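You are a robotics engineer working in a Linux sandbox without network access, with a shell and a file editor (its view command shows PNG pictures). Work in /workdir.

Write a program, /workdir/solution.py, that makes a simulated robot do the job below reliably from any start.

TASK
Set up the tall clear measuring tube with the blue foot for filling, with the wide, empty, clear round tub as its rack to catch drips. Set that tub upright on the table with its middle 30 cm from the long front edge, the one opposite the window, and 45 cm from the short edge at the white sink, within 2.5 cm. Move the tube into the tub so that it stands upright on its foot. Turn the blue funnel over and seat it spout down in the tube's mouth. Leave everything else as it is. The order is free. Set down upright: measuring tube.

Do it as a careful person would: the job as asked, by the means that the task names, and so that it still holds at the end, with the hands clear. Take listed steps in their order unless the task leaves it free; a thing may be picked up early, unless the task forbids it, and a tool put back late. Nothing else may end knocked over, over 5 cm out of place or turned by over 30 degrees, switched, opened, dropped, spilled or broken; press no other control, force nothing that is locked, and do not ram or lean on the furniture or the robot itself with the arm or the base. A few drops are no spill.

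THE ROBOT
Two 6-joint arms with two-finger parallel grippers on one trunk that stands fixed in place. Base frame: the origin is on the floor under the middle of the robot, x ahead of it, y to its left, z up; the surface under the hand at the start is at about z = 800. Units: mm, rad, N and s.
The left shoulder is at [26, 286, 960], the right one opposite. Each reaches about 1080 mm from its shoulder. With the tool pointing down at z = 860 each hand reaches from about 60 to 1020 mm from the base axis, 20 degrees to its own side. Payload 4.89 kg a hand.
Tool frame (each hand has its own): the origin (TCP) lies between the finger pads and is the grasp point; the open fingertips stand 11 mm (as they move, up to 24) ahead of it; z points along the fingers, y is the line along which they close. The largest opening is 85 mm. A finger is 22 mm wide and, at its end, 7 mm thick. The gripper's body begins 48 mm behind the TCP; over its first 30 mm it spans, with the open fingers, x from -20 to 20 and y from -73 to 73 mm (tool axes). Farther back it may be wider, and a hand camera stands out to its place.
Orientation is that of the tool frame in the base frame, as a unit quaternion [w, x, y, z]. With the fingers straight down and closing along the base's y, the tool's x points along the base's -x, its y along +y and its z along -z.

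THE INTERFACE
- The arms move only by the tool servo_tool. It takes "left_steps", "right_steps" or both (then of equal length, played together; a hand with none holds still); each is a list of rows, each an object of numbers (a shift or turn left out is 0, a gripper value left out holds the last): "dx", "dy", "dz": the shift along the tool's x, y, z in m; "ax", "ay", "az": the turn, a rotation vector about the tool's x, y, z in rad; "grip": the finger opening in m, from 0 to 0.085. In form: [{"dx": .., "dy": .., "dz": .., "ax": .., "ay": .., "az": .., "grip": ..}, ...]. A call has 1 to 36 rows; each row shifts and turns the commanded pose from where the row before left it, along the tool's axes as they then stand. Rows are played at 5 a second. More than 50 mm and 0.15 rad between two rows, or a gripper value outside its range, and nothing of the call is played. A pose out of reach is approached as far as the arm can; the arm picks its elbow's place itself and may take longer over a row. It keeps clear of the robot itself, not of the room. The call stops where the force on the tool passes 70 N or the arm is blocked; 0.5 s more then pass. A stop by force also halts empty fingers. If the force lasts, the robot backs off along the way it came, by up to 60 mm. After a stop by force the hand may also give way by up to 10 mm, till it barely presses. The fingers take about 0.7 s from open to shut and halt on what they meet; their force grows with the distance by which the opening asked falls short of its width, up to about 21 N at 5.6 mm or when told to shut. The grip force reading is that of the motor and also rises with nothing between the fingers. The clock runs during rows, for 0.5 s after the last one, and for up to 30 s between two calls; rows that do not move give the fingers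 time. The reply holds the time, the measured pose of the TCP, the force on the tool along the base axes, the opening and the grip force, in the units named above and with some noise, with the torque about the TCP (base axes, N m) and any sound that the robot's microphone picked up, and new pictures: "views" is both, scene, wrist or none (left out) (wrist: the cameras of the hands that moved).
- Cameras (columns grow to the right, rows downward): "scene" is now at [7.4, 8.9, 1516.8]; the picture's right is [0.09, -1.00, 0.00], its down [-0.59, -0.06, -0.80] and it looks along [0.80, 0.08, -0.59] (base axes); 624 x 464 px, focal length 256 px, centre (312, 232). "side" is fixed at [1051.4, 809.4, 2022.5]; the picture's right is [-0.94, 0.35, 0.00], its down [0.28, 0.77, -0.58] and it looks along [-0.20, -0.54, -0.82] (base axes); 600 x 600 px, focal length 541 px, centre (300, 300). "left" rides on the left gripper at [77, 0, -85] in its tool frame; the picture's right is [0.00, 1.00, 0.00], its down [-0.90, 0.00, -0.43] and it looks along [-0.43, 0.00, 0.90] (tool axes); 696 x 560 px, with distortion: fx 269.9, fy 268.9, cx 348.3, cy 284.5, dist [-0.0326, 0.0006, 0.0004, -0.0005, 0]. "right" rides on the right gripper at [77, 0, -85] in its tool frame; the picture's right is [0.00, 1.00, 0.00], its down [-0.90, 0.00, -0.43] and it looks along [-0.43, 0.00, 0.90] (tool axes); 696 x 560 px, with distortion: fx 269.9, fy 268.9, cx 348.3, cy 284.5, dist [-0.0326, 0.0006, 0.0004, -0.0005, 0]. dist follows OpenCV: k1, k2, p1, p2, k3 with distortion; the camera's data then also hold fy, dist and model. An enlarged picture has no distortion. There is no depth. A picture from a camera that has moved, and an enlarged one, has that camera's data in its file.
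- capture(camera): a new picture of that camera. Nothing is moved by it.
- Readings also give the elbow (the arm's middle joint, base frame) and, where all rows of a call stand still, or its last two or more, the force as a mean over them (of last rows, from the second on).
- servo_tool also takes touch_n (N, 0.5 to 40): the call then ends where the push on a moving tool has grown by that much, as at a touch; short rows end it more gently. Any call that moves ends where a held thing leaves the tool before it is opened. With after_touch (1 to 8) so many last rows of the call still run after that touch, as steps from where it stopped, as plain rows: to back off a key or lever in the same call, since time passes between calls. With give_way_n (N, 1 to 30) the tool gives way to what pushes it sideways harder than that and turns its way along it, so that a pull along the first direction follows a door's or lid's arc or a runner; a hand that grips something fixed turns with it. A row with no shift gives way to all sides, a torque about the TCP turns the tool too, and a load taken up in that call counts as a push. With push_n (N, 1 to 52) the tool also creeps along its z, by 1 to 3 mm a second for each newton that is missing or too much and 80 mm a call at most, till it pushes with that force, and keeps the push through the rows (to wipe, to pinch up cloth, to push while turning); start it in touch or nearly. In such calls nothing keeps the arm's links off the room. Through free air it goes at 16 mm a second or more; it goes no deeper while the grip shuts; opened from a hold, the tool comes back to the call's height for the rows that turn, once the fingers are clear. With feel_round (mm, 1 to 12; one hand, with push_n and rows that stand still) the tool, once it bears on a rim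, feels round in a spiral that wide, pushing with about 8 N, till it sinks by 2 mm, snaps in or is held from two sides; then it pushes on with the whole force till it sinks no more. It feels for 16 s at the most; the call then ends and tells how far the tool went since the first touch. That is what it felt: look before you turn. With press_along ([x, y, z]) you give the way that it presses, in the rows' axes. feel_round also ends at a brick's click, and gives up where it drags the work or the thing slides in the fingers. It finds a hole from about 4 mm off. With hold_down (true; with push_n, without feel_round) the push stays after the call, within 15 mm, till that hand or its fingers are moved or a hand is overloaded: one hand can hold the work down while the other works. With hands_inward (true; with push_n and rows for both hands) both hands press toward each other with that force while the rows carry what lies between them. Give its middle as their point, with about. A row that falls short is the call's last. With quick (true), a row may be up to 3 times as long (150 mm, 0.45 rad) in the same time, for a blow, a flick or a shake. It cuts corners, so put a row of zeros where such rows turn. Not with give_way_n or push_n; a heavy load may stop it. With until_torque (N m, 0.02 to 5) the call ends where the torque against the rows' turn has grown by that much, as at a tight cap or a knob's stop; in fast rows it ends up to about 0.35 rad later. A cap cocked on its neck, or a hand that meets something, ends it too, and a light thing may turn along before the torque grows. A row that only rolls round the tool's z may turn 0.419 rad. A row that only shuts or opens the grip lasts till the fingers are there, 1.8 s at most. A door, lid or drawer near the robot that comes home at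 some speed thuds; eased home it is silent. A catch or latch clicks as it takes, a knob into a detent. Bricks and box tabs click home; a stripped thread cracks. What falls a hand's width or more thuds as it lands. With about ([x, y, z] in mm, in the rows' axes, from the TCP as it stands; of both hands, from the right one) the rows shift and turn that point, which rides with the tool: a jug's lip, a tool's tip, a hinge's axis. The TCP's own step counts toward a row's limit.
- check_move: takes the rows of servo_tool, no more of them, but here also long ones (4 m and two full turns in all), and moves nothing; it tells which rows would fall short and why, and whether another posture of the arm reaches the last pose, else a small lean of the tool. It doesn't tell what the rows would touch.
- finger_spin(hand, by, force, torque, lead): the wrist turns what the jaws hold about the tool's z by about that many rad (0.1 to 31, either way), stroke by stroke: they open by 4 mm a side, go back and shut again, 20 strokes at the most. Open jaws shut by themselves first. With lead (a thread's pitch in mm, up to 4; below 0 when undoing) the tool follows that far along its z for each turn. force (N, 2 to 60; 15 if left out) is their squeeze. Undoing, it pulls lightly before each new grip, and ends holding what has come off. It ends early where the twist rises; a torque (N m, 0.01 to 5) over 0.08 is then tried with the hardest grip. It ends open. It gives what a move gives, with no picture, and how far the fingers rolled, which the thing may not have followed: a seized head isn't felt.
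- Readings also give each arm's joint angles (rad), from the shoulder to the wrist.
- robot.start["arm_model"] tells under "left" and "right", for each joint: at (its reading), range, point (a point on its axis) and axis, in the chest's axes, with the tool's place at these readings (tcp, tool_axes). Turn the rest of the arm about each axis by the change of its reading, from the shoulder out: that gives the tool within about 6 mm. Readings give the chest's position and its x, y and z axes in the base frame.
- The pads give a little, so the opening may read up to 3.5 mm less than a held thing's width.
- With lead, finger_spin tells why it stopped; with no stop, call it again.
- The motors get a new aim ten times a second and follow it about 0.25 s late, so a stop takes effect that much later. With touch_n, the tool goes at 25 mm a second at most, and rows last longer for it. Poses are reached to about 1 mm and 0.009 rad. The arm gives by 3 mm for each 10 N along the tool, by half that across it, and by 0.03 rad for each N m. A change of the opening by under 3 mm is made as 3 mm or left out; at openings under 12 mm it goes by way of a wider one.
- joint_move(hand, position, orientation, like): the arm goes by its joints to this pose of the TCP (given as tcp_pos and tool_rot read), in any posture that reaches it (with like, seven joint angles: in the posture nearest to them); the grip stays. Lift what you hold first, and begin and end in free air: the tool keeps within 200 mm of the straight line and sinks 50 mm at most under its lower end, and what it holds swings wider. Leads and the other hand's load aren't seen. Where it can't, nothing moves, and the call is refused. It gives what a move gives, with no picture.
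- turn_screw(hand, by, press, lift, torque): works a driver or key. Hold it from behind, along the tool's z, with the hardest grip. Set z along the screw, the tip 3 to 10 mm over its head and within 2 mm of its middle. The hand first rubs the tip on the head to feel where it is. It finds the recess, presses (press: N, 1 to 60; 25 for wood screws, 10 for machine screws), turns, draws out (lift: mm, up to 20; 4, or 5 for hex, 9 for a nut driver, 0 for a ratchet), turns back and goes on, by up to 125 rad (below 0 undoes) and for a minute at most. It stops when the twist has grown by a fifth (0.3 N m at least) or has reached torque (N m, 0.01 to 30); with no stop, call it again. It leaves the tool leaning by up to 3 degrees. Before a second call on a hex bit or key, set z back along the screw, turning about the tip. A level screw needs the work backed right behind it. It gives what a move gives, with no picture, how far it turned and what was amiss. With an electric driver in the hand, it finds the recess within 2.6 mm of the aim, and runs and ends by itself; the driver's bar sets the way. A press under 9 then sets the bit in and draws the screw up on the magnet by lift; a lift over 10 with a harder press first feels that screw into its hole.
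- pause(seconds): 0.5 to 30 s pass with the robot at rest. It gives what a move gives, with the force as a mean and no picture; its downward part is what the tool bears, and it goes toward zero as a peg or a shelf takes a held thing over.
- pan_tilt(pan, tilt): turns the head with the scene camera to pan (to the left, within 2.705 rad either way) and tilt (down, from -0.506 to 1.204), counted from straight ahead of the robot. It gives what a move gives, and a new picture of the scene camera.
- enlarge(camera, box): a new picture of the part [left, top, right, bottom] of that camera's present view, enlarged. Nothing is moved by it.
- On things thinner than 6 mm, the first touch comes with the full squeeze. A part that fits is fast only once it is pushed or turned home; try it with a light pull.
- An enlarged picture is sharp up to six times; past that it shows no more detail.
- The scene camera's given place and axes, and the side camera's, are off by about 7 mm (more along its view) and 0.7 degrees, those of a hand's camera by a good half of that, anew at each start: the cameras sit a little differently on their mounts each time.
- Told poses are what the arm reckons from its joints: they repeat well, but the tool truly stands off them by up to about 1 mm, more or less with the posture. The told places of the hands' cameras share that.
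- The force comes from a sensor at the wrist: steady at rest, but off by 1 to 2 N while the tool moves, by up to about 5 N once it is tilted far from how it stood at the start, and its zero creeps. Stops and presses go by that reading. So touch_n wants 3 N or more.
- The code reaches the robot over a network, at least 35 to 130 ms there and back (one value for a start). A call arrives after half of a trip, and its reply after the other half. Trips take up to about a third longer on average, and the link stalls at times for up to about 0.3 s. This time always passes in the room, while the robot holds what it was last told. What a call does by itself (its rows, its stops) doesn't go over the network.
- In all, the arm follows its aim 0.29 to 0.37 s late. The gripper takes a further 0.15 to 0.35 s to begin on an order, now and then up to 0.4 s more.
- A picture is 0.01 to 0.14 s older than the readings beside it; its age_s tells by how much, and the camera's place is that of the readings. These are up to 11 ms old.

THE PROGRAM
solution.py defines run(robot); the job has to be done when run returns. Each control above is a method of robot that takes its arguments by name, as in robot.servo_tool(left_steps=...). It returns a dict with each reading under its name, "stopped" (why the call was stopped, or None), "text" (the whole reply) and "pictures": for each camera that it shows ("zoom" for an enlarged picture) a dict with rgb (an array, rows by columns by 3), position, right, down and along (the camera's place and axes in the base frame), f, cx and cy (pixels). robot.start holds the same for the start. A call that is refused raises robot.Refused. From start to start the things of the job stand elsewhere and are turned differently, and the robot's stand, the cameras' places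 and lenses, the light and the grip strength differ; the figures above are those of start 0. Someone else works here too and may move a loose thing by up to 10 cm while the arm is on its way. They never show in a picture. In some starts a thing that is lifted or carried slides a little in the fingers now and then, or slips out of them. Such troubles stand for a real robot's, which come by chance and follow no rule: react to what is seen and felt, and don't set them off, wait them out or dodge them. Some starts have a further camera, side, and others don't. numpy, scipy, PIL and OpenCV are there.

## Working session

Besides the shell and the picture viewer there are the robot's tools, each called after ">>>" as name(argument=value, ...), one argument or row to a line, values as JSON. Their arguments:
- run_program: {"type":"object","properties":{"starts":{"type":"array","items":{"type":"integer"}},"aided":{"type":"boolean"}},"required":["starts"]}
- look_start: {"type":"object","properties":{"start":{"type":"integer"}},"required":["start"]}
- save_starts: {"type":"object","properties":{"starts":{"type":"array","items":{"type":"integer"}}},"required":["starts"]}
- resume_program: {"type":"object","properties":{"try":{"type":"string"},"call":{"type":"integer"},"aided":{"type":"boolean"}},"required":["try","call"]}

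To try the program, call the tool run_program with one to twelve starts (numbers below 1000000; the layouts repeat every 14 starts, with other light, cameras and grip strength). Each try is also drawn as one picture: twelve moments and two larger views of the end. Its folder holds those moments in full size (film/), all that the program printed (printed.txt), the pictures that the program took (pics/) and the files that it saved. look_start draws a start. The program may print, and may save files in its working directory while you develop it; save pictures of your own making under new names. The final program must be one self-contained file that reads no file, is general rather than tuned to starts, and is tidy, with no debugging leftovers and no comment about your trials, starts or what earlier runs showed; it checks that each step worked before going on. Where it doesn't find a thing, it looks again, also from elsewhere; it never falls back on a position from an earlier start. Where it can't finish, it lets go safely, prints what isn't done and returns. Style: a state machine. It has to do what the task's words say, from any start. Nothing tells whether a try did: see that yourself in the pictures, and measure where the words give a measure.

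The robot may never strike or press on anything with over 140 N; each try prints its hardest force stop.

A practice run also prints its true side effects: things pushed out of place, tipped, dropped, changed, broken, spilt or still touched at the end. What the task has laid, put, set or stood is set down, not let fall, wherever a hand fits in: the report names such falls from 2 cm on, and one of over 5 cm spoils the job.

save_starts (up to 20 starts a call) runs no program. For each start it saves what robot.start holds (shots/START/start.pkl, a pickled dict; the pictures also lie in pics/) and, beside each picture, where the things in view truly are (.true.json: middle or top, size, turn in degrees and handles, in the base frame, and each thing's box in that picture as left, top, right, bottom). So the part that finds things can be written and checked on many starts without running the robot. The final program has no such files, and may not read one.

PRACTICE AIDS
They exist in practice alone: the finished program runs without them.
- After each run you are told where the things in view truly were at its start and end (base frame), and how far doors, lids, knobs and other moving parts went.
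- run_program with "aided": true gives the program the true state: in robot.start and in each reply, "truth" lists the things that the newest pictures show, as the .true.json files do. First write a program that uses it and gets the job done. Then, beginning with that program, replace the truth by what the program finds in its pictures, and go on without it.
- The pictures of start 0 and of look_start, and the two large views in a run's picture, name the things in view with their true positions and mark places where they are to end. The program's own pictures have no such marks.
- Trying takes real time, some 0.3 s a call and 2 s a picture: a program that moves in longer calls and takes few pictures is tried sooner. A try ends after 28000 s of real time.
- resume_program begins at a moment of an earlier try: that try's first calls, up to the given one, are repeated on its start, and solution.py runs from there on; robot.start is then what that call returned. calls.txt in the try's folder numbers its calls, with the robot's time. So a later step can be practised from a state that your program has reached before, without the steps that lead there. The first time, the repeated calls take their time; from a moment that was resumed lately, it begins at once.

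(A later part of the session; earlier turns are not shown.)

```bash
cd /workdir && cat src/00_head.py src/10_geometry.py src/20_things.py src/30_arm.py
```

```text
"""Set up the measuring tube for filling: tub at its place, tube in the tub, funnel in the tube.

Lengths are in mm and angles in rad, in the robot's base frame unless said otherwise.
"""
import itertools
from collections import namedtuple
from enum import Enum, auto
from functools import cached_property

import cv2
import numpy as np
from scipy.optimize import least_squares, minimize
from scipy.spatial.distance import cdist
from scipy.spatial.transform import Rotation

rad = np.radians


# ---------------------------------------------------------------- geometry

UP = np.array([0.0, 0.0, 1.0])


def unit(vector):
    return np.asarray(vector, float) / np.linalg.norm(vector)


def level(angle):
    """The level unit vector with this heading."""
    return np.array([np.cos(angle), np.sin(angle), 0.0])


def turn(rotation_vector):
    return cv2.Rodrigues(np.asarray(rotation_vector, float))[0]


def turn_between(first, second):
    """The rotation vector from one pose to another, in the axes of the first."""
    return Rotation.from_matrix(first[:3, :3].T @ second[:3, :3]).as_rotvec()


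def make_pose(axes=np.eye(3), position=(0, 0, 0)):
    pose = np.eye(4)
    pose[:3, :3], pose[:3, 3] = axes, position
    return pose


def axis_pose(position, axis=UP):
    """The pose of a round thing whose own z runs along axis."""
    axis = unit(axis)
    x = unit(np.cross([0, 1, 0] if abs(axis[1]) < 0.9 else [1, 0, 0], axis))
    return make_pose(np.column_stack([x, np.cross(axis, x), axis]), position)


def tool_axes(heading, pitch, camera_up=False):
    """Tool axes for fingers that point along heading, pitched down, and close level."""
    z = level(heading) * np.cos(pitch) - UP * np.sin(pitch)
    y = level(heading + np.pi / 2) * (-1 if camera_up else 1)
    return np.column_stack([np.cross(y, z), y, z])


def shifted(pose, shift):
    return make_pose(pose[:3, :3], pose[:3, 3] + shift)


def backed(pose, distance):
    return shifted(pose, -distance * pose[:3, 2])


def spun(pose, angle):
    return pose @ make_pose(turn(UP * angle))


def apply(pose, points):
    return np.asarray(points, float) @ pose[:3, :3].T + pose[:3, 3]


def angle_between(first, second):
    return float(np.arccos(np.clip(unit(first) @ unit(second), -1, 1)))


def righted(pose, target):
    """The target, turned about its own axis to lie nearest to the pose."""
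    x = target[:3, :3].T @ pose[:3, 0]
    return spun(target, np.arctan2(x[1], x[0]))


def level_distance(first, second):
    return float(np.linalg.norm(np.asarray(first)[:2] - np.asarray(second)[:2]))


def ring(radius, height, count=24):
    angles = np.arange(count) * 2 * np.pi / count
    return np.column_stack([radius * np.cos(angles), radius * np.sin(angles),
                            np.full(count, float(height))])


def rings(*profile):
    return np.vstack([ring(radius, height, 48) for radius, height in profile])


def balls(*groups):
    """Rows of x, y, z, radius, from pairs of points and their radius."""
    return np.vstack([np.column_stack([np.atleast_2d(points), np.full(len(np.atleast_2d(points)), radius)])
                      for points, radius in groups]).astype(float)


def moved_balls(pose, group):
    return np.column_stack([apply(pose, group[:, :3]), group[:, 3]])


def gap_between(first, second):
    if len(first) == 0 or len(second) == 0:
        return np.inf
    return float((cdist(first[:, :3], second[:, :3]) - first[:, 3:] - second[:, 3]).min())


# ---------------------------------------------------------------- the things
# Each has its own frame: z is its axis, and the origin lies on the face that it first stands on.
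#   bulk    balls that cover it
#   parts   convex parts, as points, each with the cue that sets it off from what lies behind
#   marks   points in and around it, with the cue that is strong (+) or weak (-) there
#   rests   the ways it can lie on the table: the tilt in degrees, and the height of its origin
#   middle  its centre of weight
#   lead    the point that goes first when it is put in its place
#   sag     how far it may tip about the line along the finger pads

TABLE_Z = 800.0
GOAL_FROM_SINK_EDGE, GOAL_FROM_FRONT_EDGE = 450.0, 300.0
HEADINGS = rad(np.arange(0, 360, 10))


class Tub:
    name = "tub"
    floor, floor_radius = 4.0, 53.0
    opening, held_widths = 44.0, (3.0, 24.0)
    middle, lead, sag = 40 * UP, 0 * UP, 0.15
    bulk = balls((ring(72, 82, 20), 13), (ring(60, 50, 14), 14), (ring(44, 14, 12), 14))
    parts = [("milky", rings((76.5, 92), (80, 84), (80, 82)))]
    marks = [("pale", ring(76, 86, 48), 1), ("pale", rings((92, 86), (56, 86)), -1), ("red", ring(30, 40, 8), -1)]
    rests = [(0, 0), (72, 50), (180, 92)]

    @staticmethod
    def grasps():
        """Pinches of the rim along the sloping wall, with their costs.

        A leaning hand reaches farther but holds worse, and its camera should then be on the upper side.
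        """
        slope = rad(8)
        for angle, side, lean in itertools.product(HEADINGS, (1, -1), rad([0, -20, 20, -35, 35, -48, 48])):
            out = level(angle)
            z = -np.cos(slope) * UP - np.sin(slope) * out
            y = side * (np.cos(slope) * out - np.sin(slope) * UP)
            axes = np.column_stack([np.cross(y, z), y, z]) @ turn([0, lean, 0])
            cost = 3 + 4 * abs(lean) + 2 * (axes[2, 0] < 0) if lean else 0.0
            yield make_pose(axes, 74 * out + (85 if lean else 80) * UP), cost


class Tube:
    name = "tube"
    height, foot_radius = 250.0, 33.0
    opening, held_widths = 64.0, (24.0, 36.0)
    middle, lead, sag = 90 * UP, 0 * UP, 0.02
    bulk = balls((np.outer(np.arange(20, 241, 20), UP), 17), (ring(22, 11, 6), 11))
    parts = [("deep blue", rings((29.5, 0), (29.5, 5))), ("milky", rings((15.5, 5), (15.5, 250)))]
    marks = [("blue", ring(23, 4, 12), 1), ("blue", ring(42, 4, 12), -1),
             ("pale", np.outer(np.arange(50, 250, 20), UP), 0.5),
             ("pale", np.vstack([ring(30, z, 6) for z in range(50, 250, 40)]), -0.5)]
    rests = [(0, 0), (93, 28.5), (80, 29), (62, 27), (46, 23)]

    @staticmethod
    def grasps():
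        """Grips with their costs. The best slant toward the foot, so that the hand's camera sees it."""
        kinds = ((200, 45, False, 0.0), (220, 60, False, 0.7), (200, 30, False, 1.0), (150, 30, False, 1.5),
                 (180, 10, False, 2.0), (150, 0, True, 2.5), (100, 30, True, 2.5), (100, 10, True, 2.5),
                 (180, -15, True, 3.0))
        for angle, (height, pitch, camera_up, cost) in itertools.product(HEADINGS, kinds):
            yield make_pose(tool_axes(angle, rad(pitch), camera_up), height * UP), cost


class Funnel:
    name = "funnel"
    seat, grip_height = 63.0, 85.0
    opening, held_widths = 64.0, (9.0, 26.0)
    middle, lead, sag = 30 * UP, 124 * UP, 0.02
    bulk = balls((ring(50, 12, 14), 12), (ring(26, 32, 8), 14), ((0, 0, 52), 18),
                 (np.outer([75, 90, 105, 118], UP), 9))
    parts = [("deep blue", rings((57, 0), (57, 4.5), (8.5, 69.5))), ("deep blue", rings((8.5, 69.5), (5.5, 123.5)))]
    marks = [("blue", np.vstack([ring(48, 4, 16), ring(28, 32, 8), np.outer([55, 70, 85, 100, 115], UP)]), 1),
             ("blue", np.vstack([ring(70, 4, 16), ring(30, 100, 8)]), -1)]
    rests = [(0, 0), (113, 54)]

    @staticmethod
    def grasps():
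        """Grips across the root of the spout, with the hand's camera on the side of the tip."""
        for angle, (pitch, cost) in itertools.product(HEADINGS, ((8, 0.0), (20, 1.5), (-10, 2.0), (-25, 3.0))):
            yield make_pose(tool_axes(angle, rad(pitch), True), Funnel.grip_height * UP), cost


class Cup:
    """The small clear cups are no part of the job; they are found only to keep off them."""
    bulk = balls((np.outer([25, 55], UP), 34), (ring(28, 72, 8), 11))
    parts = [("milky", rings((25, 0), (37, 80)))]
    marks = [("pale", ring(35, 78, 24), 1), ("pale", ring(50, 78, 24), -1)]


class Table:
    """The table's corner at the sink, and the directions of the front and the sink edge from it."""

    def __init__(self, corner, heading):
        self.corner = np.array([corner[0], corner[1], TABLE_Z])
        self.heading = heading
        self.along, self.inward = level(heading), level(heading - np.pi / 2)

    def point(self, along, inward):
        return self.corner + np.multiply.outer(along, self.along) + np.multiply.outer(inward, self.inward)

    def coordinates(self, points):
        offset = np.asarray(points) - self.corner
        return offset @ self.along, offset @ self.inward

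    @property
    def goal(self):
        return self.point(GOAL_FROM_SINK_EDGE, GOAL_FROM_FRONT_EDGE)


# ---------------------------------------------------------------- the arms

class Trouble(Exception):
    """A step did not go as planned; the job looks again and decides anew."""


class Link:
    """The robot, with its latest readings."""

    def __init__(self, robot):
        self.robot = robot
        self.readings = dict(robot.start)

    def call(self, control, **arguments):
        try:
            reply = getattr(self.robot, control)(**arguments)
        except self.robot.Refused as refusal:
            raise Trouble(f"{control} was refused: {refusal}") from refusal
        self.readings.update(reply)
        return reply


class Arm:
    """One arm: its kinematics, its bulk and its moves.

    The wrist has two postures. The plain one reaches farthest with the fingers down; the
    flipped one carries the wrist above the hand, so that level fingers get near the table.
    """

    MOVING = [0, 1, 3, 4, 5, 6]
    HAND = balls(([(0, y, -58) for y in (-55, -28, 0, 28, 55)], 22),
                 ([(0, 0, z) for z in (-100, -135, -170, -205)], 44),
                 ((0, 0, -242), 52), ((85, 0, -95), 26), ((-48, 0, -90), 28))
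    CAMERA = np.array([77.0, 0.0, -85.0])

    def __init__(self, link, name):
        self.link, self.name = link, name
        self.side = 1 if name == "left" else -1
        model = link.readings["arm_model"][name]
        points = np.array(model["point"])[self.MOVING]
        across = unit(model["axis"][1])
        self.limits = np.array(model["range"])[self.MOVING]
        self.base = points[0] + link.readings["chest position"]
        self.upper = np.linalg.norm(np.cross(points[2] - points[1], across))
        self.fore = np.linalg.norm(points[3] - points[2])
        self.offset = abs((points[4] - points[0]) @ across)
        self.wrist = abs((points[5] - points[4]) @ unit(model["axis"][5]))
        self.hand = abs((np.array(model["tcp"]) - points[4]) @ unit(model["axis"][6]))

    # -- readings

    @property
    def pose(self):
        w, x, y, z = self.link.readings[f"{self.name}_tool_rot"]
        return make_pose(Rotation.from_quat([x, y, z, w]).as_matrix(),
                         self.link.readings[f"{self.name}_tcp_pos"])

    @property
    def joints(self):
        return np.array(self.link.readings[f"{self.name}_joint angles"])[self.MOVING]

    @property
    def flipped(self):
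        return bool(self.joints[4] < 0)

    @property
    def opening(self):
        return self.link.readings[f"{self.name}_width"]

    # -- kinematics

    def forward(self, q):
        """The tool's pose, the elbow and the forearm's end at these joint angles."""
        ahead = level(-self.side * q[0])
        inward = -self.side * np.array([-ahead[1], ahead[0], 0.0])
        elbow = self.base + self.upper * (np.sin(q[1]) * ahead + np.cos(q[1]) * UP)
        end = elbow + self.fore * (np.sin(q[1] + q[2]) * ahead + np.cos(q[1] + q[2]) * UP)
        pitch = q[1] + q[2] - q[3]
        swivel = np.cos(pitch) * ahead - np.sin(pitch) * UP
        z = np.cos(q[4]) * inward - np.sin(q[4]) * (np.sin(pitch) * ahead + np.cos(pitch) * UP)
        axes = np.column_stack([-swivel, np.cross(swivel, z), z]) @ turn(-self.side * q[5] * UP)
        tcp = end + self.offset * inward + self.wrist * swivel + self.hand * z
        return make_pose(axes, tcp), elbow, end

    def solve(self, pose, flipped):
        """Joint angles for a tool pose, or None if it lies at or past the arm's limits."""
        x, z = pose[:3, 0], pose[:3, 2]
        centre = pose[:3, 3] - self.hand * z - self.base
        distance = np.hypot(centre[0], centre[1])
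        if distance < self.offset + 60:
            return None
        heading = np.arctan2(centre[1], centre[0]) + self.side * np.arcsin(self.offset / distance)
        ahead = level(heading)
        inward = -self.side * level(heading + np.pi / 2)
        bend = np.arccos(np.clip(z @ inward, -1, 1)) * (-1 if flipped else 1)
        if not 0.35 < abs(bend) < 2.75:
            return None
        pitch = np.arctan2(-(z @ ahead) / np.sin(bend), -z[2] / np.sin(bend))
        swivel = np.cos(pitch) * ahead - np.sin(pitch) * UP
        end = centre - self.wrist * swivel
        out, high = end @ ahead, end[2]
        cosine = (out ** 2 + high ** 2 - self.upper ** 2 - self.fore ** 2) / (2 * self.upper * self.fore)
        if abs(cosine) > 0.965:
            return None
        elbow = np.arccos(cosine)
        shoulder = np.arctan2(out, high) - np.arctan2(self.fore * np.sin(elbow),
                                                      self.upper + self.fore * cosine)
        wrist = (shoulder + elbow - pitch - self.limits[3, 0]) % (2 * np.pi) + self.limits[3, 0]
        roll = -self.side * np.arctan2(np.cross(x, swivel) @ z, -(swivel @ x))
        q = np.array([-self.side * heading, shoulder, elbow, wrist, bend, roll])
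        inside = np.all(q > self.limits[:, 0] + 0.03) and np.all(q < self.limits[:, 1] - 0.03)
        return q if inside else None

    def bulk(self, q, opening):
        """Balls that cover the forearm, the wrist and the hand, and balls for the fingers."""
        pose, elbow, end = self.forward(q)
        centre = pose[:3, 3] - self.hand * pose[:3, 2]
        inward = -self.side * level(np.pi / 2 - self.side * q[0])
        joint = end + self.offset * inward
        arm = balls((np.linspace(elbow, end, 7), 52), (np.linspace(end, joint, 3), 55),
                    ((joint + centre) / 2, 50))
        fingers = balls(([(0, side * (opening / 2 + 5), 4) for side in (-1, 1)], 12),
                        ([(0, side * (opening / 2 + 12), -24) for side in (-1, 1)], 16))
        return np.vstack([arm, moved_balls(pose, self.HAND)]), moved_balls(pose, fingers)

    # -- moves

    def follow(self, poses, step=45.0, swing=0.13, **options):
        """Play a finely sampled way with a soft start and end. Tell why it stopped, if it did."""
        poses = [self.pose] + list(poses)
        lengths = [max(np.linalg.norm(b[:3, 3] - a[:3, 3]) / step,
                       np.linalg.norm(turn_between(a, b)) / swing, 1e-6)
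                   for a, b in zip(poses, poses[1:])]
        marks = np.concatenate([[0], np.cumsum(lengths)])
        count = int(np.ceil(marks[-1])) + 2
        pace = np.minimum(1, np.minimum(np.arange(1, count + 1), np.arange(count, 0, -1)) / 3)
        while pace.sum() < marks[-1]:
            pace = np.insert(pace, len(pace) // 2, 1.0)
        rows, last = [], poses[0]
        for mark in np.cumsum(pace) / pace.sum() * marks[-1]:
            i = min(np.searchsorted(marks, mark, "right") - 1, len(lengths) - 1)
            part = (mark - marks[i]) / lengths[i]
            a, b = poses[i], poses[i + 1]
            here = make_pose(a[:3, :3] @ turn(part * turn_between(a, b)),
                             a[:3, 3] + part * (b[:3, 3] - a[:3, 3]))
            values = np.concatenate([last[:3, :3].T @ (here[:3, 3] - last[:3, 3]) / 1000,
                                     turn_between(last, here)])
            rows.append(dict(zip(("dx", "dy", "dz", "ax", "ay", "az"), values.tolist())))
            last = here
        for first in range(0, len(rows), 36):
            reply = self.link.call("servo_tool", **{f"{self.name}_steps": rows[first:first + 36]}, **options)
            if reply["stopped"]:
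                return reply["stopped"]
        miss = np.linalg.norm(self.pose[:3, 3] - poses[-1][:3, 3])
        if miss > 12 or np.linalg.norm(turn_between(self.pose, poses[-1])) > 0.06:
            return "it fell short of its aim"
        return None

    def go(self, poses, **options):
        stopped = self.follow(poses, **options)
        if stopped:
            raise Trouble(f"the {self.name} arm stopped: {stopped}")

    def glide(self, pose, step=20.0):
        """Go straight to a pose."""
        self.go([pose], step=step, swing=0.08)

    def feel(self, pose, step=2.0):
        """Go slowly and straight toward a pose. Tell whether something was met on the way."""
        return self.follow([pose], step=step, swing=0.02, touch_n=3.0) is not None

    def grip(self, *openings):
        """Set the fingers to these openings, one after the other."""
        rows = [row for opening in openings for row in ({"grip": opening / 1000}, {})]
        self.link.call("servo_tool", **{f"{self.name}_steps": rows + [{}]})

    def home(self, flipped):
        """A pose high up and off to the arm's own side."""
        if flipped:
            return make_pose(tool_axes(-0.3 * self.side, rad(25), True), (560, 330 * self.side, 1240))
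        return make_pose(tool_axes(0, rad(90)), (440, 340 * self.side, 1260))

    def flip(self):
        """From the home pose of one wrist posture to that of the other."""
        flipped = not self.flipped
        pose = self.home(flipped)
        x, y, z, w = Rotation.from_matrix(pose[:3, :3]).as_quat().tolist()
        self.link.call("joint_move", hand=self.name, position=pose[:3, 3].tolist(), orientation=[w, x, y, z],
                       like=np.insert(self.solve(pose, flipped), 2, 0.0).tolist())
        if self.flipped != flipped:
            raise Trouble(f"the {self.name} wrist did not change its posture")
```

```bash
cd /workdir && cat src/40_plan.py src/50_view.py
```

```text
# ---------------------------------------------------------------- planning

Plan = namedtuple("Plan", "arm flipped tool")
APPROACH, LIFT = 115.0, 70.0
STRIP_DEPTH = 270.0


def hover_height(thing):
    """How far over its target a carried thing arrives. The tube has to pass the tub's rim."""
    return 140.0 if thing is Tube else 60.0


def clear_of_table(tool):
    """The tool pose, drawn back far enough that the shut fingertips miss the table."""
    lowest = apply(tool, box((-11, 11), (-20, 20), (25,)))[:, 2].min()
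    return backed(tool, max(0.0, TABLE_Z + 3 - lowest) / max(-tool[2, 2], 0.1))


class Planner:
    """Chooses grips, viewpoints and ways that keep clear of all that is known."""

    def __init__(self, arms):
        self.arms = arms
        self.table = None
        self.poses = {}
        self.cups = []
        self.unsure = True
        self.failed_grips = []

    def obstacles(self, arm, ignore=()):
        groups = [moved_balls(pose, thing.bulk) for thing, pose in self.poses.items() if thing not in ignore]
        groups += [moved_balls(pose, Cup.bulk) for pose in self.cups]
        for other in self.arms:
            if other is not arm:
                groups.extend(other.bulk(other.joints, other.opening))
        return np.vstack(groups)

    def headroom(self, group):
        """The least gap over the table and over the other things, which stand toward the window.

        While it is unsure where the things are, the whole table counts as being as high as the tube.
        """
        ground = np.full(len(group), Tube.height + 10 if self.unsure else 0.0)
        if self.table:
            inward = self.table.coordinates(group[:, :3])[1] + group[:, 3]
            ground = np.maximum(ground, np.interp(inward, [400, 430, 560], [0, 90, 280]))
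        return float((group[:, 2] - group[:, 3] - ground - TABLE_Z).min())

    def clearance(self, arm, q, obstacles, load=None):
        parts = list(arm.bulk(q, arm.opening)) + ([] if load is None else [moved_balls(arm.forward(q)[0], load)])
        group = np.vstack(parts)
        return min(self.headroom(group), gap_between(group, obstacles))

    def strain(self, arm, flipped, poses, opening, obstacles):
        """The cost of going straight through these tool poses, or None if that can't be done."""
        qs = [arm.solve(pose, flipped) for pose in poses]
        if any(q is None for q in qs) or np.abs(np.diff(qs, axis=0)).max(initial=0) > 1.5:
            return None
        gap = np.inf
        for q in qs:
            body, fingers = arm.bulk(q, opening)
            gap = min(gap, self.headroom(body), gap_between(np.vstack([body, fingers]), obstacles))
        if gap < 4:
            return None
        qs = np.array(qs)
        return (max(0, 40 - gap) / 20 + 3 * max(0, 0.9 - qs[:, 2].min()) + 2 * max(0, qs[:, 2].max() - 2.3)
                + 0.4 * np.abs(np.abs(qs[:, 4]) - np.pi / 2).max() ** 2 + 0.08 * np.abs(qs[:, 5]).max())

    def best_put(self, arm, flipped, thing, in_hand, target):
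        """The cheapest tool pose that brings a held thing to the target, at any turn about its axis."""
        obstacles = self.obstacles(arm, (thing, Tube) if target[2, 2] < 0 else (thing,))
        options = []
        for angle in HEADINGS:
            tool = spun(target, angle) @ np.linalg.inv(in_hand)
            way = [shifted(tool, UP * hover_height(thing)), tool, backed(tool, APPROACH)]
            cost = self.strain(arm, flipped, way, thing.opening, obstacles)
            if cost is not None:
                options.append((cost, tool))
        return min(options, key=lambda option: option[0], default=(None, None))

    def best_grip(self, thing, target):
        """The arm, wrist posture and tool pose with which to take a thing to its target, or None."""
        pose, grips = self.poses[thing], []
        for grasp, cost in thing.grasps():
            tool = clear_of_table(pose @ grasp)
            if np.linalg.norm(tool[:3, 3] - apply(pose, grasp[:3, 3])) < 13:
                lever = level_distance(tool[:3, 3], apply(pose, thing.middle))
                failures = sum(np.linalg.norm(tool[:3, 3] - other[:3, 3]) < 45
                               and np.linalg.norm(turn_between(tool, other)) < rad(25) for other in self.failed_grips)
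                in_clutter = max(0.0, self.table.coordinates(tool[:3, 3])[1] - STRIP_DEPTH)
                grips.append((tool, cost + lever / 25 + 4 * abs(tool[2, 1]) + 1.5 * failures + in_clutter / 60))
        options = []
        for arm, flipped in itertools.product(self.arms, (False, True)):
            obstacles = self.obstacles(arm, (thing,))
            for tool, cost in grips:
                way = [backed(tool, APPROACH), tool, shifted(tool, UP * LIFT)]
                strain = self.strain(arm, flipped, way, thing.opening, obstacles)
                if strain is not None:
                    options.append((cost + strain + 0.7 * (flipped != arm.flipped), Plan(arm, flipped, tool)))
        best, least, puts = None, np.inf, {}
        for cost, plan in sorted(options, key=lambda option: option[0]):
            if cost >= least:
                break
            in_hand = np.linalg.inv(plan.tool) @ pose
            kind = (plan.arm, plan.flipped, tuple(in_hand[:3, 2:].round(1).ravel()))
            if kind not in puts:
                puts[kind] = self.best_put(plan.arm, plan.flipped, thing, in_hand, target)[0]
            if puts[kind] is not None and cost + puts[kind] < least:
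                best, least = plan, cost + puts[kind]
        return best

    def way_up(self, arm, thing):
        """The lift for a thing just gripped: straight up, or slanting away from a close neighbour."""
        load, obstacles = moved_balls(self.poses[thing], thing.bulk), self.obstacles(arm, (thing,))

        def merit(lift):
            swept = np.vstack([load + np.append(share * lift, 0) for share in (0.25, 0.5, 0.75, 1)])
            return min(gap_between(swept, obstacles), 8) - 0.05 * np.linalg.norm(lift[:2])

        lifts = [LIFT * UP + aside * level(heading) for aside in (0, 15, 30) for heading in HEADINGS[::3]]
        return max(lifts, key=merit)

    def strip(self):
        """Places on the strip along the front edge, where only the job's own things stand."""
        along, inward = np.meshgrid(np.arange(150, 1000, 20.0), np.arange(90, STRIP_DEPTH - 70, 20.0))
        return self.table.point(along.ravel(), inward.ravel())

    def free_spots(self, thing):
        """Upright poses with room around them and away from the tub's place, the best and nearest first."""
        spots = self.strip()
        taken = [self.table.goal] + [pose[:3, 3] for pose in self.cups]
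        taken += [apply(pose, other.middle) for other, pose in self.poses.items() if other is not thing]
        room = cdist(spots[:, :2], np.array(taken)[:, :2]).min(axis=1)
        way = np.linalg.norm(spots - self.poses[thing][:3, 3], axis=1)
        return [axis_pose(spots[i]) for i in np.argsort(0.1 * way - np.minimum(room, 230)) if room[i] > 150]

    def way_nearer(self, arm):
        """A free shift along the table that brings the tub well nearer to the arm, or None."""
        pose, obstacles = self.poses[Tub], self.obstacles(arm, (Tub,))
        gain = level_distance(pose[:3, 3], arm.base) - np.linalg.norm((self.strip() - arm.base)[:, :2], axis=1)
        shifts = self.strip() - pose[:3, 3]
        merit = np.minimum(gain, 170) - 0.3 * np.linalg.norm(shifts, axis=1)
        for shift in shifts[np.argsort(-merit)][:np.count_nonzero(merit > 25)]:
            steps = np.outer(np.linspace(0.2, 1, 5), shift)
            swept = np.vstack([moved_balls(shifted(pose, step), Tub.bulk) for step in steps])
            way = [shifted(arm.pose, step) for step in steps] + [backed(shifted(arm.pose, shift), APPROACH)]
            if gap_between(swept, obstacles) > 35 and self.strain(arm, arm.flipped, way, Tub.opening, obstacles):
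                return shift
        return None

    def best_view(self, arm, point, pitch, distance, heading=None, keep_off=()):
        """A tool pose near the wish from which the hand's camera sees the point past the fingers."""
        if heading is None:
            heading = np.arctan2(*(point - arm.base)[1::-1])
        obstacles, options = np.vstack([self.obstacles(arm), *keep_off]), []
        for swing, dip, farther in itertools.product(rad(np.arange(-60, 61, 15)), rad([0, -12, 12, -25, 25]),
                                                     (0, 70, 150, 300)):
            axes = tool_axes(heading + swing, pitch + dip, arm.flipped)
            tool = make_pose(axes, point - (distance + farther) * axes[:, 2] - axes @ arm.CAMERA)
            q = arm.solve(tool, arm.flipped)
            if q is not None and self.clearance(arm, q, obstacles) > 30:
                strain = self.strain(arm, arm.flipped, [tool], arm.opening, obstacles)
                options.append((strain + 1.5 * abs(swing) + 1.5 * abs(dip) + farther / 150, tool))
        if not options:
            raise Trouble(f"the {arm.name} hand finds no place to look from")
        return min(options, key=lambda option: option[0])[1]

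    def travel(self, arm, tool, flipped=None, held=None, in_hand=None):
        """Go through free air to a tool pose, by the shortest of a few ways that is clear."""
        if flipped is not None and flipped != arm.flipped:
            self.travel(arm, arm.home(arm.flipped))
            arm.flip()
        start, end = arm.joints, arm.solve(tool, arm.flipped)
        if end is None:
            raise Trouble(f"the {arm.name} arm can't reach where it should go")
        if np.abs(end - start).max() < 0.01:
            return None
        obstacles = self.obstacles(arm, (held,))
        load = None if held is None else moved_balls(in_hand, held.bulk)

        def clearance(q):
            return self.clearance(arm, q, obstacles, load)

        def beside(pose):
            ways = [shifted(pose, UP * rise) for rise in (40, 70, 110, 160, 260)]
            ways += [shifted(backed(pose, back), UP * rise) for back in (80, 160) for rise in (0, 120, 240)]
            return [[]] + [[q] for q in (arm.solve(way, arm.flipped) for way in ways) if q is not None]

        home = arm.solve(arm.home(arm.flipped), arm.flipped)
        halfway = arm.forward((start + end) / 2)[0]
        middles = [[], [home]] + (beside(halfway)[1:] if held else [])
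        routes = [np.array([start] + first + middle + last + [end])
                  for first in beside(arm.pose) for middle in middles for last in beside(tool)]
        routes.sort(key=lambda route: np.linalg.norm(np.diff(route, axis=0) * [2, 2, 1.5, 1, 1, 0.3], axis=1).sum())
        at_start, at_end = clearance(start) - 3, clearance(end) - 3
        for margin, route in itertools.product((40, 20, 8), routes):
            qs = np.vstack([np.linspace(a, b, int(np.abs(b - a).max() / 0.05) + 2)[1:]
                            for a, b in zip(route, route[1:])])
            if all(clearance(q) >= min(margin, at_start + 80 * np.abs(q - start).max(),
                                       at_end + 80 * np.abs(q - end).max()) for q in qs):
                poses = [arm.forward(q)[0] for q in qs[:-1]] + [tool]
                return arm.go(poses, step=45 if held is None else 32)
        raise Trouble(f"no clear way for the {arm.name} arm")

    def go_home(self, arm):
        self.travel(arm, arm.home(arm.flipped))

    def withdraw(self, arm, thing):
        """Draw an empty hand back from a thing that may be anywhere near it, and then up."""
        obstacles = self.obstacles(arm, (thing,))
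        for part, back in itertools.product((1, 0.7, 0.4), (APPROACH, APPROACH / 2, 0)):
            first = backed(arm.pose, back)
            second = shifted(first, UP * part * max(0.0, TABLE_Z + Tube.height + 90 - first[2, 3]))
            way = [first] + [shifted(first, share * (second[:3, 3] - first[:3, 3])) for share in (0.3, 0.6, 1)]
            if self.strain(arm, arm.flipped, way, arm.opening, obstacles) is not None:
                arm.glide(first)
                arm.glide(second, step=35)
                return


# ---------------------------------------------------------------- pictures

def box(xs, ys, zs):
    return np.array(list(itertools.product(xs, ys, zs)), float)


def gripper_parts(opening):
    """Corner points, in the tool frame, of convex parts that cover the gripper."""
    half = opening / 2
    tip = 25 - 12 * (opening / 85) ** 2
    parts = [box((-24, 24), (-44, 44), (-80, -46))]
    for side in (-1, 1):
        joint = box((-17, 17), (side * half, side * (half + 27)), (tip - 58, tip - 40))
        parts.append(box((-12, 12), (side * half, side * (half + 13)), (tip - 44, tip)))
        parts.append(np.vstack([joint, box((-20, 20), (side * 7, side * 22), (-72, -52))]))
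        parts.append(np.vstack([joint, box((-17, 17), (side * 30, side * (56 + half / 2.4)), (-90, -62))]))
    return parts


def fill_hull(mask, pixels, value=1):
    hull = cv2.convexHull(np.round(np.clip(pixels, -4000, 4000) * 16).astype(np.int32))
    cv2.fillConvexPoly(mask, hull, value, cv2.LINE_8, 4)


def blur(image, sigma):
    return cv2.GaussianBlur(image, (0, 0), sigma)


class View:
    """One picture with its camera, and the part of it that the robot leaves free."""

    def __init__(self, picture, camera, tool=None, opening=85.0, others=()):
        self.camera, self.tool, self.opening, self.others = camera, tool, opening, others
        self.centre = np.array([picture["cx"], picture["cy"]], float)
        self.focal = np.array([picture["f"], picture.get("fy", picture["f"])], float)
        self.rgb = np.ascontiguousarray(picture["rgb"])
        if picture.get("dist") is not None:
            matrix = np.array([[self.focal[0], 0, self.centre[0] - 0.5],
                               [0, self.focal[1], self.centre[1] - 0.5], [0, 0, 1]])
            self.rgb = cv2.undistort(self.rgb, matrix, np.array(picture["dist"], float))
        axes = np.column_stack([picture[key] for key in ("right", "down", "along")])
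        self.told = make_pose(Rotation.from_matrix(axes).as_matrix(), picture["position"])
        self.cast = np.zeros(3, np.float32)
        self.place(np.zeros(6))
        self.mask(14)

    def place(self, mount):
        """Correct the camera's told place by a shift and a turn in its own axes."""
        self.pose = self.told @ make_pose(turn(mount[3:]), mount[:3])
        self.position = self.pose[:3, 3]

    def mask(self, margin):
        hidden = np.zeros(self.rgb.shape[:2], np.uint8)
        if self.tool is not None:
            for part in gripper_parts(self.opening):
                fill_hull(hidden, self.project(apply(self.tool, part)))
        for ball in self.others:
            if self.depth(ball[:3]) > 2 * ball[3]:
                fill_hull(hidden, self.project(ball[:3] + ring(1.2 * ball[3], 0, 12) @ self.pose[:3, :3].T))
        hidden[[0, -1]] = hidden[:, [0, -1]] = 1
        self.free = 1 - cv2.dilate(hidden, np.ones((2 * margin + 1,) * 2, np.uint8)).astype(np.float32)

    def depth(self, points):
        return (np.asarray(points) - self.position) @ self.pose[:3, 2]

    def project(self, points):
        local = (np.asarray(points) - self.position) @ self.pose[:3, :3]
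        return local[..., :2] / np.maximum(local[..., 2:], 5.0) * self.focal + self.centre - 0.5

    def rays(self, pixels):
        local = (np.asarray(pixels) + 0.5 - self.centre) / self.focal
        return np.concatenate([local, np.ones_like(local[..., :1])], -1) @ self.pose[:3, :3].T

    def on_plane(self, pixels, height):
        rays = self.rays(pixels)
        return self.position + rays * (height - self.position[2]) / np.minimum(rays[..., 2:], -1e-3)

    def sample(self, image, points):
        """The image's values where these points show, and zero outside it."""
        pixels = self.project(points).astype(np.float32)
        pixels[self.depth(points) < 5] = -9
        values = cv2.remap(image, pixels.reshape(-1, pixels.shape[-2], 2), None, cv2.INTER_LINEAR)
        return values.reshape(pixels.shape[:-1] + image.shape[2:])

    @cached_property
    def log_colour(self):
        return np.log(self.rgb.astype(np.float32) + 8)

    @cached_property
    def cues(self):
        """Pictures of how blue or red each pixel is, how near to the grey of clear plastic, and how much
        paler than its surroundings."""
        colour = blur(self.log_colour, 0.7) - self.cast
        colour -= np.median(colour[::4, ::4][self.free[::4, ::4] > 0])
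        red, green, blue = np.moveaxis(colour, -1, 0)
        off_hue = np.maximum(np.abs(green - red - 0.46 * (blue - red)) - 0.03, 0)
        blueness = blue - red - 2 * off_hue + 0.2 * np.clip(blue, -0.3, 0.5)
        blueness *= np.clip((250 - self.rgb[..., 0].astype(np.float32)) / 50, 0, 1)
        light = colour.min(-1)
        pale = cv2.morphologyEx(light, cv2.MORPH_TOPHAT, np.ones((25, 25), np.uint8))
        blueness = np.clip((blueness - 0.15) / 0.6, 0, 1)
        return {"blue": blueness, "deep blue": blueness - 0.4 * np.clip(light, -1.5, 0.6),
                "red": np.clip((red - green - 0.35) / 0.4, 0, 1), "milky": -np.abs(light - 0.4),
                "pale": np.clip(pale / 0.35, 0, 1)}
```

```bash
cd /workdir && cat src/55_table.py src/60_fit.py
```

```text
# ---------------------------------------------------------------- the table and the cameras' mounts

CELL = 2.5
GRID = np.stack(np.broadcast_arrays(*np.meshgrid(np.arange(190, 1400, CELL), np.arange(-700, 700, CELL)),
                                    TABLE_Z), -1)


def top_view(view):
    """The picture's fine pattern as laid on the table's plane, and where it is seen well."""
    colour = view.sample(view.log_colour, GRID)
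    steep = np.linalg.norm(GRID - view.position, axis=-1) < 2.1 * (view.position[2] - TABLE_Z)
    return blur(colour, 0.8) - blur(colour, 5), (view.sample(view.free, GRID) > 0.99) & steep


def match_patches(first, second, reach, half=12):
    """Places of patches in one top view, their shifts in the other, and how sharply those are fixed."""
    (pattern, seen), (other, seen_too) = first, second
    size = half + reach
    usable = cv2.erode((seen & seen_too).astype(np.uint8), np.ones((2 * size + 1,) * 2, np.uint8), borderValue=0)
    for row, column in np.argwhere(usable[::18, ::18]) * 18:
        scores = cv2.matchTemplate(other[row - size:row + size + 1, column - size:column + size + 1],
                                   pattern[row - half:row + half + 1, column - half:column + half + 1],
                                   cv2.TM_CCOEFF_NORMED)
        _, best, _, (x, y) = cv2.minMaxLoc(scores)
        if best < 0.72 or not (0 < x < 2 * reach and 0 < y < 2 * reach):
            continue
        s = scores[y - 1:y + 2, x - 1:x + 2]
        mixed = (s[0, 2] + s[2, 0] - s[0, 0] - s[2, 2]) / 4
        bend = np.array([[2 * best - s[1, 0] - s[1, 2], mixed], [mixed, 2 * best - s[0, 1] - s[2, 1]]])
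        if np.linalg.eigvalsh(bend)[0] > 0.006:
            shift = np.linalg.solve(bend, [(s[1, 2] - s[1, 0]) / 2, (s[2, 1] - s[0, 1]) / 2]) + [x - reach, y - reach]
            yield GRID[row, column], np.append(shift * CELL, 0), np.linalg.cholesky(bend / (1.05 - best)).T


def calibrate(views):
    """Find how each camera sits on its mount, so that all views agree on the table's pattern."""
    cameras = sorted({view.camera for view in views})
    spread = np.tile([4.0] * 3 + [0.008] * 3, len(cameras))

    def place(values):
        mounts = dict(zip(cameras, (values * spread).reshape(-1, 6)))
        for view in views:
            view.place(mounts[view.camera])
        return mounts

    def misfits(values):
        place(values)
        return np.vstack([np.einsum("nij,nj->ni", weights, (a.on_plane(in_a, TABLE_Z) - b.on_plane(in_b, TABLE_Z))[:, :2])
                          for a, b, in_a, in_b, weights in pairs])

    values = np.zeros(len(spread))
    for reach, scales in ((15, (6, 2)), (4, (1, 0.5))):
        place(values)
        tops = [top_view(view) for view in views]
        pairs = []
        for (a, top_a), (b, top_b) in itertools.combinations(zip(views, tops), 2):
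            found = list(match_patches(top_a, top_b, reach))
            if found and np.linalg.norm(a.position - b.position) > 50:
                points, shifts, weights = map(np.array, zip(*found))
                pairs.append((a, b, a.project(points), b.project(points + shifts), weights))
        if sum(len(pair[2]) for pair in pairs) < 60:
            raise Trouble("too little of the table's pattern is in view")
        for scale in scales:
            values = least_squares(lambda v: np.append(misfits(v), 0.3 * v), values, loss="cauchy", f_scale=scale).x
    return place(values)


def rough_table(views):
    """The right-angled wedge, its corner toward the robot, in which the views agree best."""
    total = own = count = 0
    for view in views:
        pattern, seen = top_view(view)
        pattern *= (seen / np.sqrt(blur((pattern ** 2).sum(-1), 2) + 1e-4))[..., None]
        total, own, count = total + pattern, own + (pattern ** 2).sum(-1), count + seen
    agreement = ((total ** 2).sum(-1) - own) / np.maximum(count * (count - 1), 1)
    votes = blur((agreement - 0.25) * np.clip(count - 1, 0, 3), 1.5)[::2, ::2].ravel()
    points, options = GRID[::2, ::2].reshape(-1, 3), []
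    for heading in rad(np.arange(0, 90, 0.5)):
        origin = Table((0, 0), heading)
        cells = np.round(np.array(origin.coordinates(points)) / 6).astype(int)
        low = cells.min(axis=1)
        sums = np.zeros(cells.max(axis=1) - low + 1)
        np.add.at(sums, tuple(cells - low[:, None]), votes)
        sums = sums[::-1, ::-1].cumsum(0).cumsum(1)[::-1, ::-1]
        corner = origin.point(*(np.unravel_index(sums.argmax(), sums.shape) + low - 0.5) * 6)
        options.append((sums.max(), Table(corner, heading)))
    return max(options, key=lambda option: option[0])[1]


def find_table(views):
    """The table's corner and edges, from the step in colour at its outline.

    The edges are rounded, so the outline lies a little under the top. The table's cover hangs
    over the front edge and stands out from it.
    """
    rough, drop, overhang = rough_table(views), 10 * UP, 6.0
    lengths, offsets = np.arange(20, 900, 5.0), np.arange(-60, 61.0)
    strips = []
    for axis in (0, 1):
        grid = np.meshgrid(offsets, lengths)
        points = rough.point(grid[axis], grid[1 - axis]) - drop
        strip = np.zeros(points.shape[:2], np.float32)
        for view in views:
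            if rough.coordinates(view.position)[axis] > -30:
                colour = blur(view.sample(view.log_colour, points), 1.5)
                gleam = cv2.morphologyEx(colour.mean(-1), cv2.MORPH_TOPHAT, np.ones((1, 21), np.uint8))
                usable = ((view.sample(view.free, points) > 0.99) & (cv2.dilate(gleam, np.ones((1, 21))) < 0.12)
                          & (np.linalg.norm(points - view.position, axis=-1) < 750))
                step = np.linalg.norm(np.gradient(colour, axis=1), axis=-1)
                strip += usable * (step / (step + 0.04) - 0.2)
        strips.append(strip)
    options = []
    for slope in np.arange(-0.07, 0.07, 0.001):
        score, shifts = 0, []
        for strip, sign in zip(strips, (1, -1)):
            columns = np.round(np.arange(len(offsets)) + sign * slope * (lengths[:, None] - 300)).astype(int)
            sums = np.take_along_axis(strip, np.clip(columns, 0, len(offsets) - 1), 1).sum(0)
            score += sums.max()
            shifts.append(offsets[sums.argmax()] - sign * slope * 300)
        options.append((score, Table(rough.point(shifts[0], shifts[1] + overhang), rough.heading + slope)))
    return max(options, key=lambda option: option[0])[1]


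# ---------------------------------------------------------------- finding the things

Fit = namedtuple("Fit", "pose quality seen")
ON_TABLE = np.array([30, 30, 0, 0, 0, 0.3])
FREE = np.array([15, 15, 15, 0.15, 0.15, 0.15])


def outline(thing, pose, view):
    """For each part: its cue, points on its outline in this view, and their outward directions."""
    parts = [(cue, apply(pose, points)) for cue, points in thing.parts]
    hulls = [(cue, points[cv2.convexHull(view.project(points).astype(np.float32), returnPoints=False).ravel()])
             for cue, points in parts if view.depth(points).min() > 15]
    for cue, hull in hulls:
        hull = np.vstack([hull, hull[:1]])
        corners = view.project(hull)
        sides = np.diff(corners, axis=0)
        marks = np.concatenate([[0], np.cumsum(np.linalg.norm(sides, axis=1))])
        spots = np.linspace(0, marks[-1], int(marks[-1] / np.clip(marks[-1] / 120, 2.5, 8)) + 1, endpoint=False)
        i = np.searchsorted(marks, spots, "right") - 1
        part = (spots - marks[i]) / (marks[i + 1] - marks[i])
        nearness = np.column_stack([1 - part, part]) / np.column_stack([view.depth(hull[i]), view.depth(hull[i + 1])])
        points = (nearness[:, :1] * hull[i] + nearness[:, 1:] * hull[i + 1]) / nearness.sum(1, keepdims=True)
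        normals = sides[i, ::-1] * [1, -1] / (marks[i + 1] - marks[i])[:, None]
        keep = np.ones(len(points), bool)
        for _, other in hulls:
            polygon = view.project(other).astype(np.float32)
            keep &= [cv2.pointPolygonTest(polygon, pixel.tolist(), False) < 0
                     for pixel in view.project(points) + 2 * normals]
        yield cue, points[keep], normals[keep]


def edges(thing, pose, view, reach):
    """Outline points in sight, their outward directions, the offset and strength of the edge near each,
    and how well an edge could show there against what lies behind."""
    for cue, points, normals in outline(thing, pose, view):
        seen = view.sample(view.free, points[None])[0] > 0.99 if len(points) else []
        if not np.any(seen):
            continue
        points, normals = points[seen], normals[seen]
        spans = np.clip(reach * view.focal[0] / view.depth(points), 1.5, 30)
        offsets = np.linspace(-1, 1, 25) * spans[:, None]
        pixels = view.project(points)[:, None] + offsets[..., None] * normals[:, None]
        inner, outer = (cv2.remap(view.cues[cue], (pixels + side * normals[:, None]).astype(np.float32), None,
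                                  cv2.INTER_LINEAR, borderMode=cv2.BORDER_REPLICATE) for side in (-1.5, 1.5))
        steps = (inner - outer) / {"deep blue": 0.5, "milky": 0.15}[cue]
        best = np.argmax(steps * np.exp(-np.linspace(-1, 1, 25) ** 2), axis=1)[:, None]
        contrast = np.clip(-outer[:, 18:].mean(1) / 0.35, 0.15, 1) if cue == "milky" else np.ones(len(points))
        yield (points, normals, np.take_along_axis(offsets, best, 1)[:, 0],
               np.clip(np.take_along_axis(steps, best, 1)[:, 0], 0, 1), contrast)


def fit(thing, pose, views, spread, frame=None, reaches=(10, 6, 4, 3, 2)):
    """Move a pose till the thing's outline lies on edges in all views.

    spread tells how freely it may shift along and turn about the axes of frame. The quality is the
    mean strength of the edges at the end, and seen is the number of outline points in sight.
    """
    frame = make_pose(position=pose[:3, 3]) if frame is None else frame
    total = np.zeros(6)
    for reach in reaches:
        found = []
        for view in views:
            for points, normals, offsets, strengths, contrasts in edges(thing, pose, view, reach):
                zoom = view.focal[0] / view.depth(points)
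                outward = normals @ view.pose[:3, :2].T
                slant = (outward * (points - view.position)).sum(1) / view.depth(points)
                push = (outward - np.outer(slant, view.pose[:3, 2])) * zoom[:, None]
                rows = np.hstack([push @ frame[:3, :3], np.cross(points - frame[:3, 3], push) @ frame[:3, :3]])
                found.append((rows, offsets, strengths, contrasts, np.hypot(0.8, 0.3 * reach * zoom)))
        if not found:
            return Fit(pose, 0.0, 0)
        rows, offsets, strengths, contrasts, scales = map(np.concatenate, zip(*found))
        rows, step = rows * spread, np.zeros(6)
        for _ in range(6):
            weights = 0.2 * contrasts * strengths ** 2 / (scales ** 2 + (offsets - rows @ step) ** 2)
            step = np.linalg.solve(rows.T * weights @ rows + np.eye(6), rows.T * weights @ offsets - total)
        total += step
        twist = step * spread
        pose = frame @ make_pose(turn(twist[3:]), twist[:3]) @ np.linalg.inv(frame) @ pose
    close = np.abs(offsets - rows @ step) < 1.5 * scales
    return Fit(pose, float(np.average(strengths * close, weights=contrasts)), len(strengths))


def fit_held(thing, pose, views, tool):
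    """Fit a thing between the fingers, where it can slide along its axis and swing about the pinch."""
    x = unit(np.cross(tool[:3, 1], pose[:3, 2]))
    frame = make_pose(np.column_stack([x, np.cross(pose[:3, 2], x), pose[:3, 2]]), tool[:3, 3])
    spread = np.array([2.5, 1.5, 10, thing.sag, 0.25, 0.05])
    found = fit(thing, pose, views, spread, frame)
    if found.quality >= 0.7:
        return found
    swings = [axis * angle for axis in np.eye(3)[spread[3:] > 0.1] for angle in rad([-8, 8, -18, 18, -32, 32])]
    starts = [frame @ make_pose(turn(swing), UP * slide) @ np.linalg.inv(frame) @ pose
              for swing in [np.zeros(3)] + swings for slide in (0, -15, 15)]
    best = max((fit(thing, start, views, spread, frame) for start in starts),
               key=lambda one: one.quality * min(1, one.seen / max(found.seen, 1)))
    return best if best.quality > found.quality + 0.15 else found


def likeness(thing, pose, views):
    """How well the cues agree with the thing's marks at this pose."""
    score = 0.0
    for cue, points, weight in thing.marks:
        points = apply(pose, points)[None]
        total = sum(view.sample(view.cues[cue] * view.free, points).sum() for view in views)
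        score += weight * total / (1 + sum(view.sample(view.free, points).sum() for view in views))
    return score


class Search:
    """Looks for things all over the table, in cells that hold the mean of each cue over the views."""

    SIZE = 5.0

    def __init__(self, views, table):
        self.views, self.layers = views, {}
        self.table = table
        self.grid = table.point(*np.meshgrid(np.arange(-150, 1400, self.SIZE), np.arange(-150, 750, self.SIZE),
                                             indexing="ij"))

    def layer(self, cue, height):
        if (cue, height) not in self.layers:
            points = self.grid + UP * height * self.SIZE
            total = count = 0
            for view in self.views:
                both = view.sample(np.dstack([view.cues[cue] * view.free, view.free]), points)
                total, count = total + both[..., 0], count + both[..., 1]
            self.layers[cue, height] = total / (count + 0.2 * len(self.views))
        return self.layers[cue, height]

    def likely(self, thing, tilt, height, count=3):
        """The poses of this tilt in which the thing's marks agree best with the cells."""
        headings = HEADINGS if tilt % 180 else HEADINGS[:1]
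        rests = [make_pose(turn(UP * heading) @ turn([0, rad(tilt), 0]), UP * height) for heading in headings]
        scores = np.zeros((len(rests),) + self.grid.shape[:2], np.float32)
        into_cells = np.column_stack([self.table.along, self.table.inward, UP]) / self.SIZE
        for score, rest in zip(scores, rests):
            for cue, points, weight in thing.marks:
                for along, inward, up in np.round(apply(rest, points) @ into_cells).astype(int):
                    score += np.roll(self.layer(cue, max(up, 0)), (-along, -inward), (0, 1)) * (weight / len(points))
        scores[:, np.min(self.table.coordinates(self.grid), axis=0) < -40] = -9
        for _ in range(count):
            rest, along, inward = np.unravel_index(scores.argmax(), scores.shape)
            yield shifted(rests[rest], self.grid[along, inward])
            near = np.linalg.norm(self.grid - self.grid[along, inward], axis=-1) < 40
            scores[np.ix_((rest + np.arange(-2, 3)) % len(rests), *map(np.unique, np.nonzero(near)))] = -9

    def fits(self, thing, rests, spread):
        """The fits that begin at the likely poses and end where the marks still speak for the thing."""
        found = [fit(thing, pose, self.views, spread) for rest in rests for pose in self.likely(thing, *rest)]
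        return [one for one in found if likeness(thing, one.pose, self.views) > 0.25]
```

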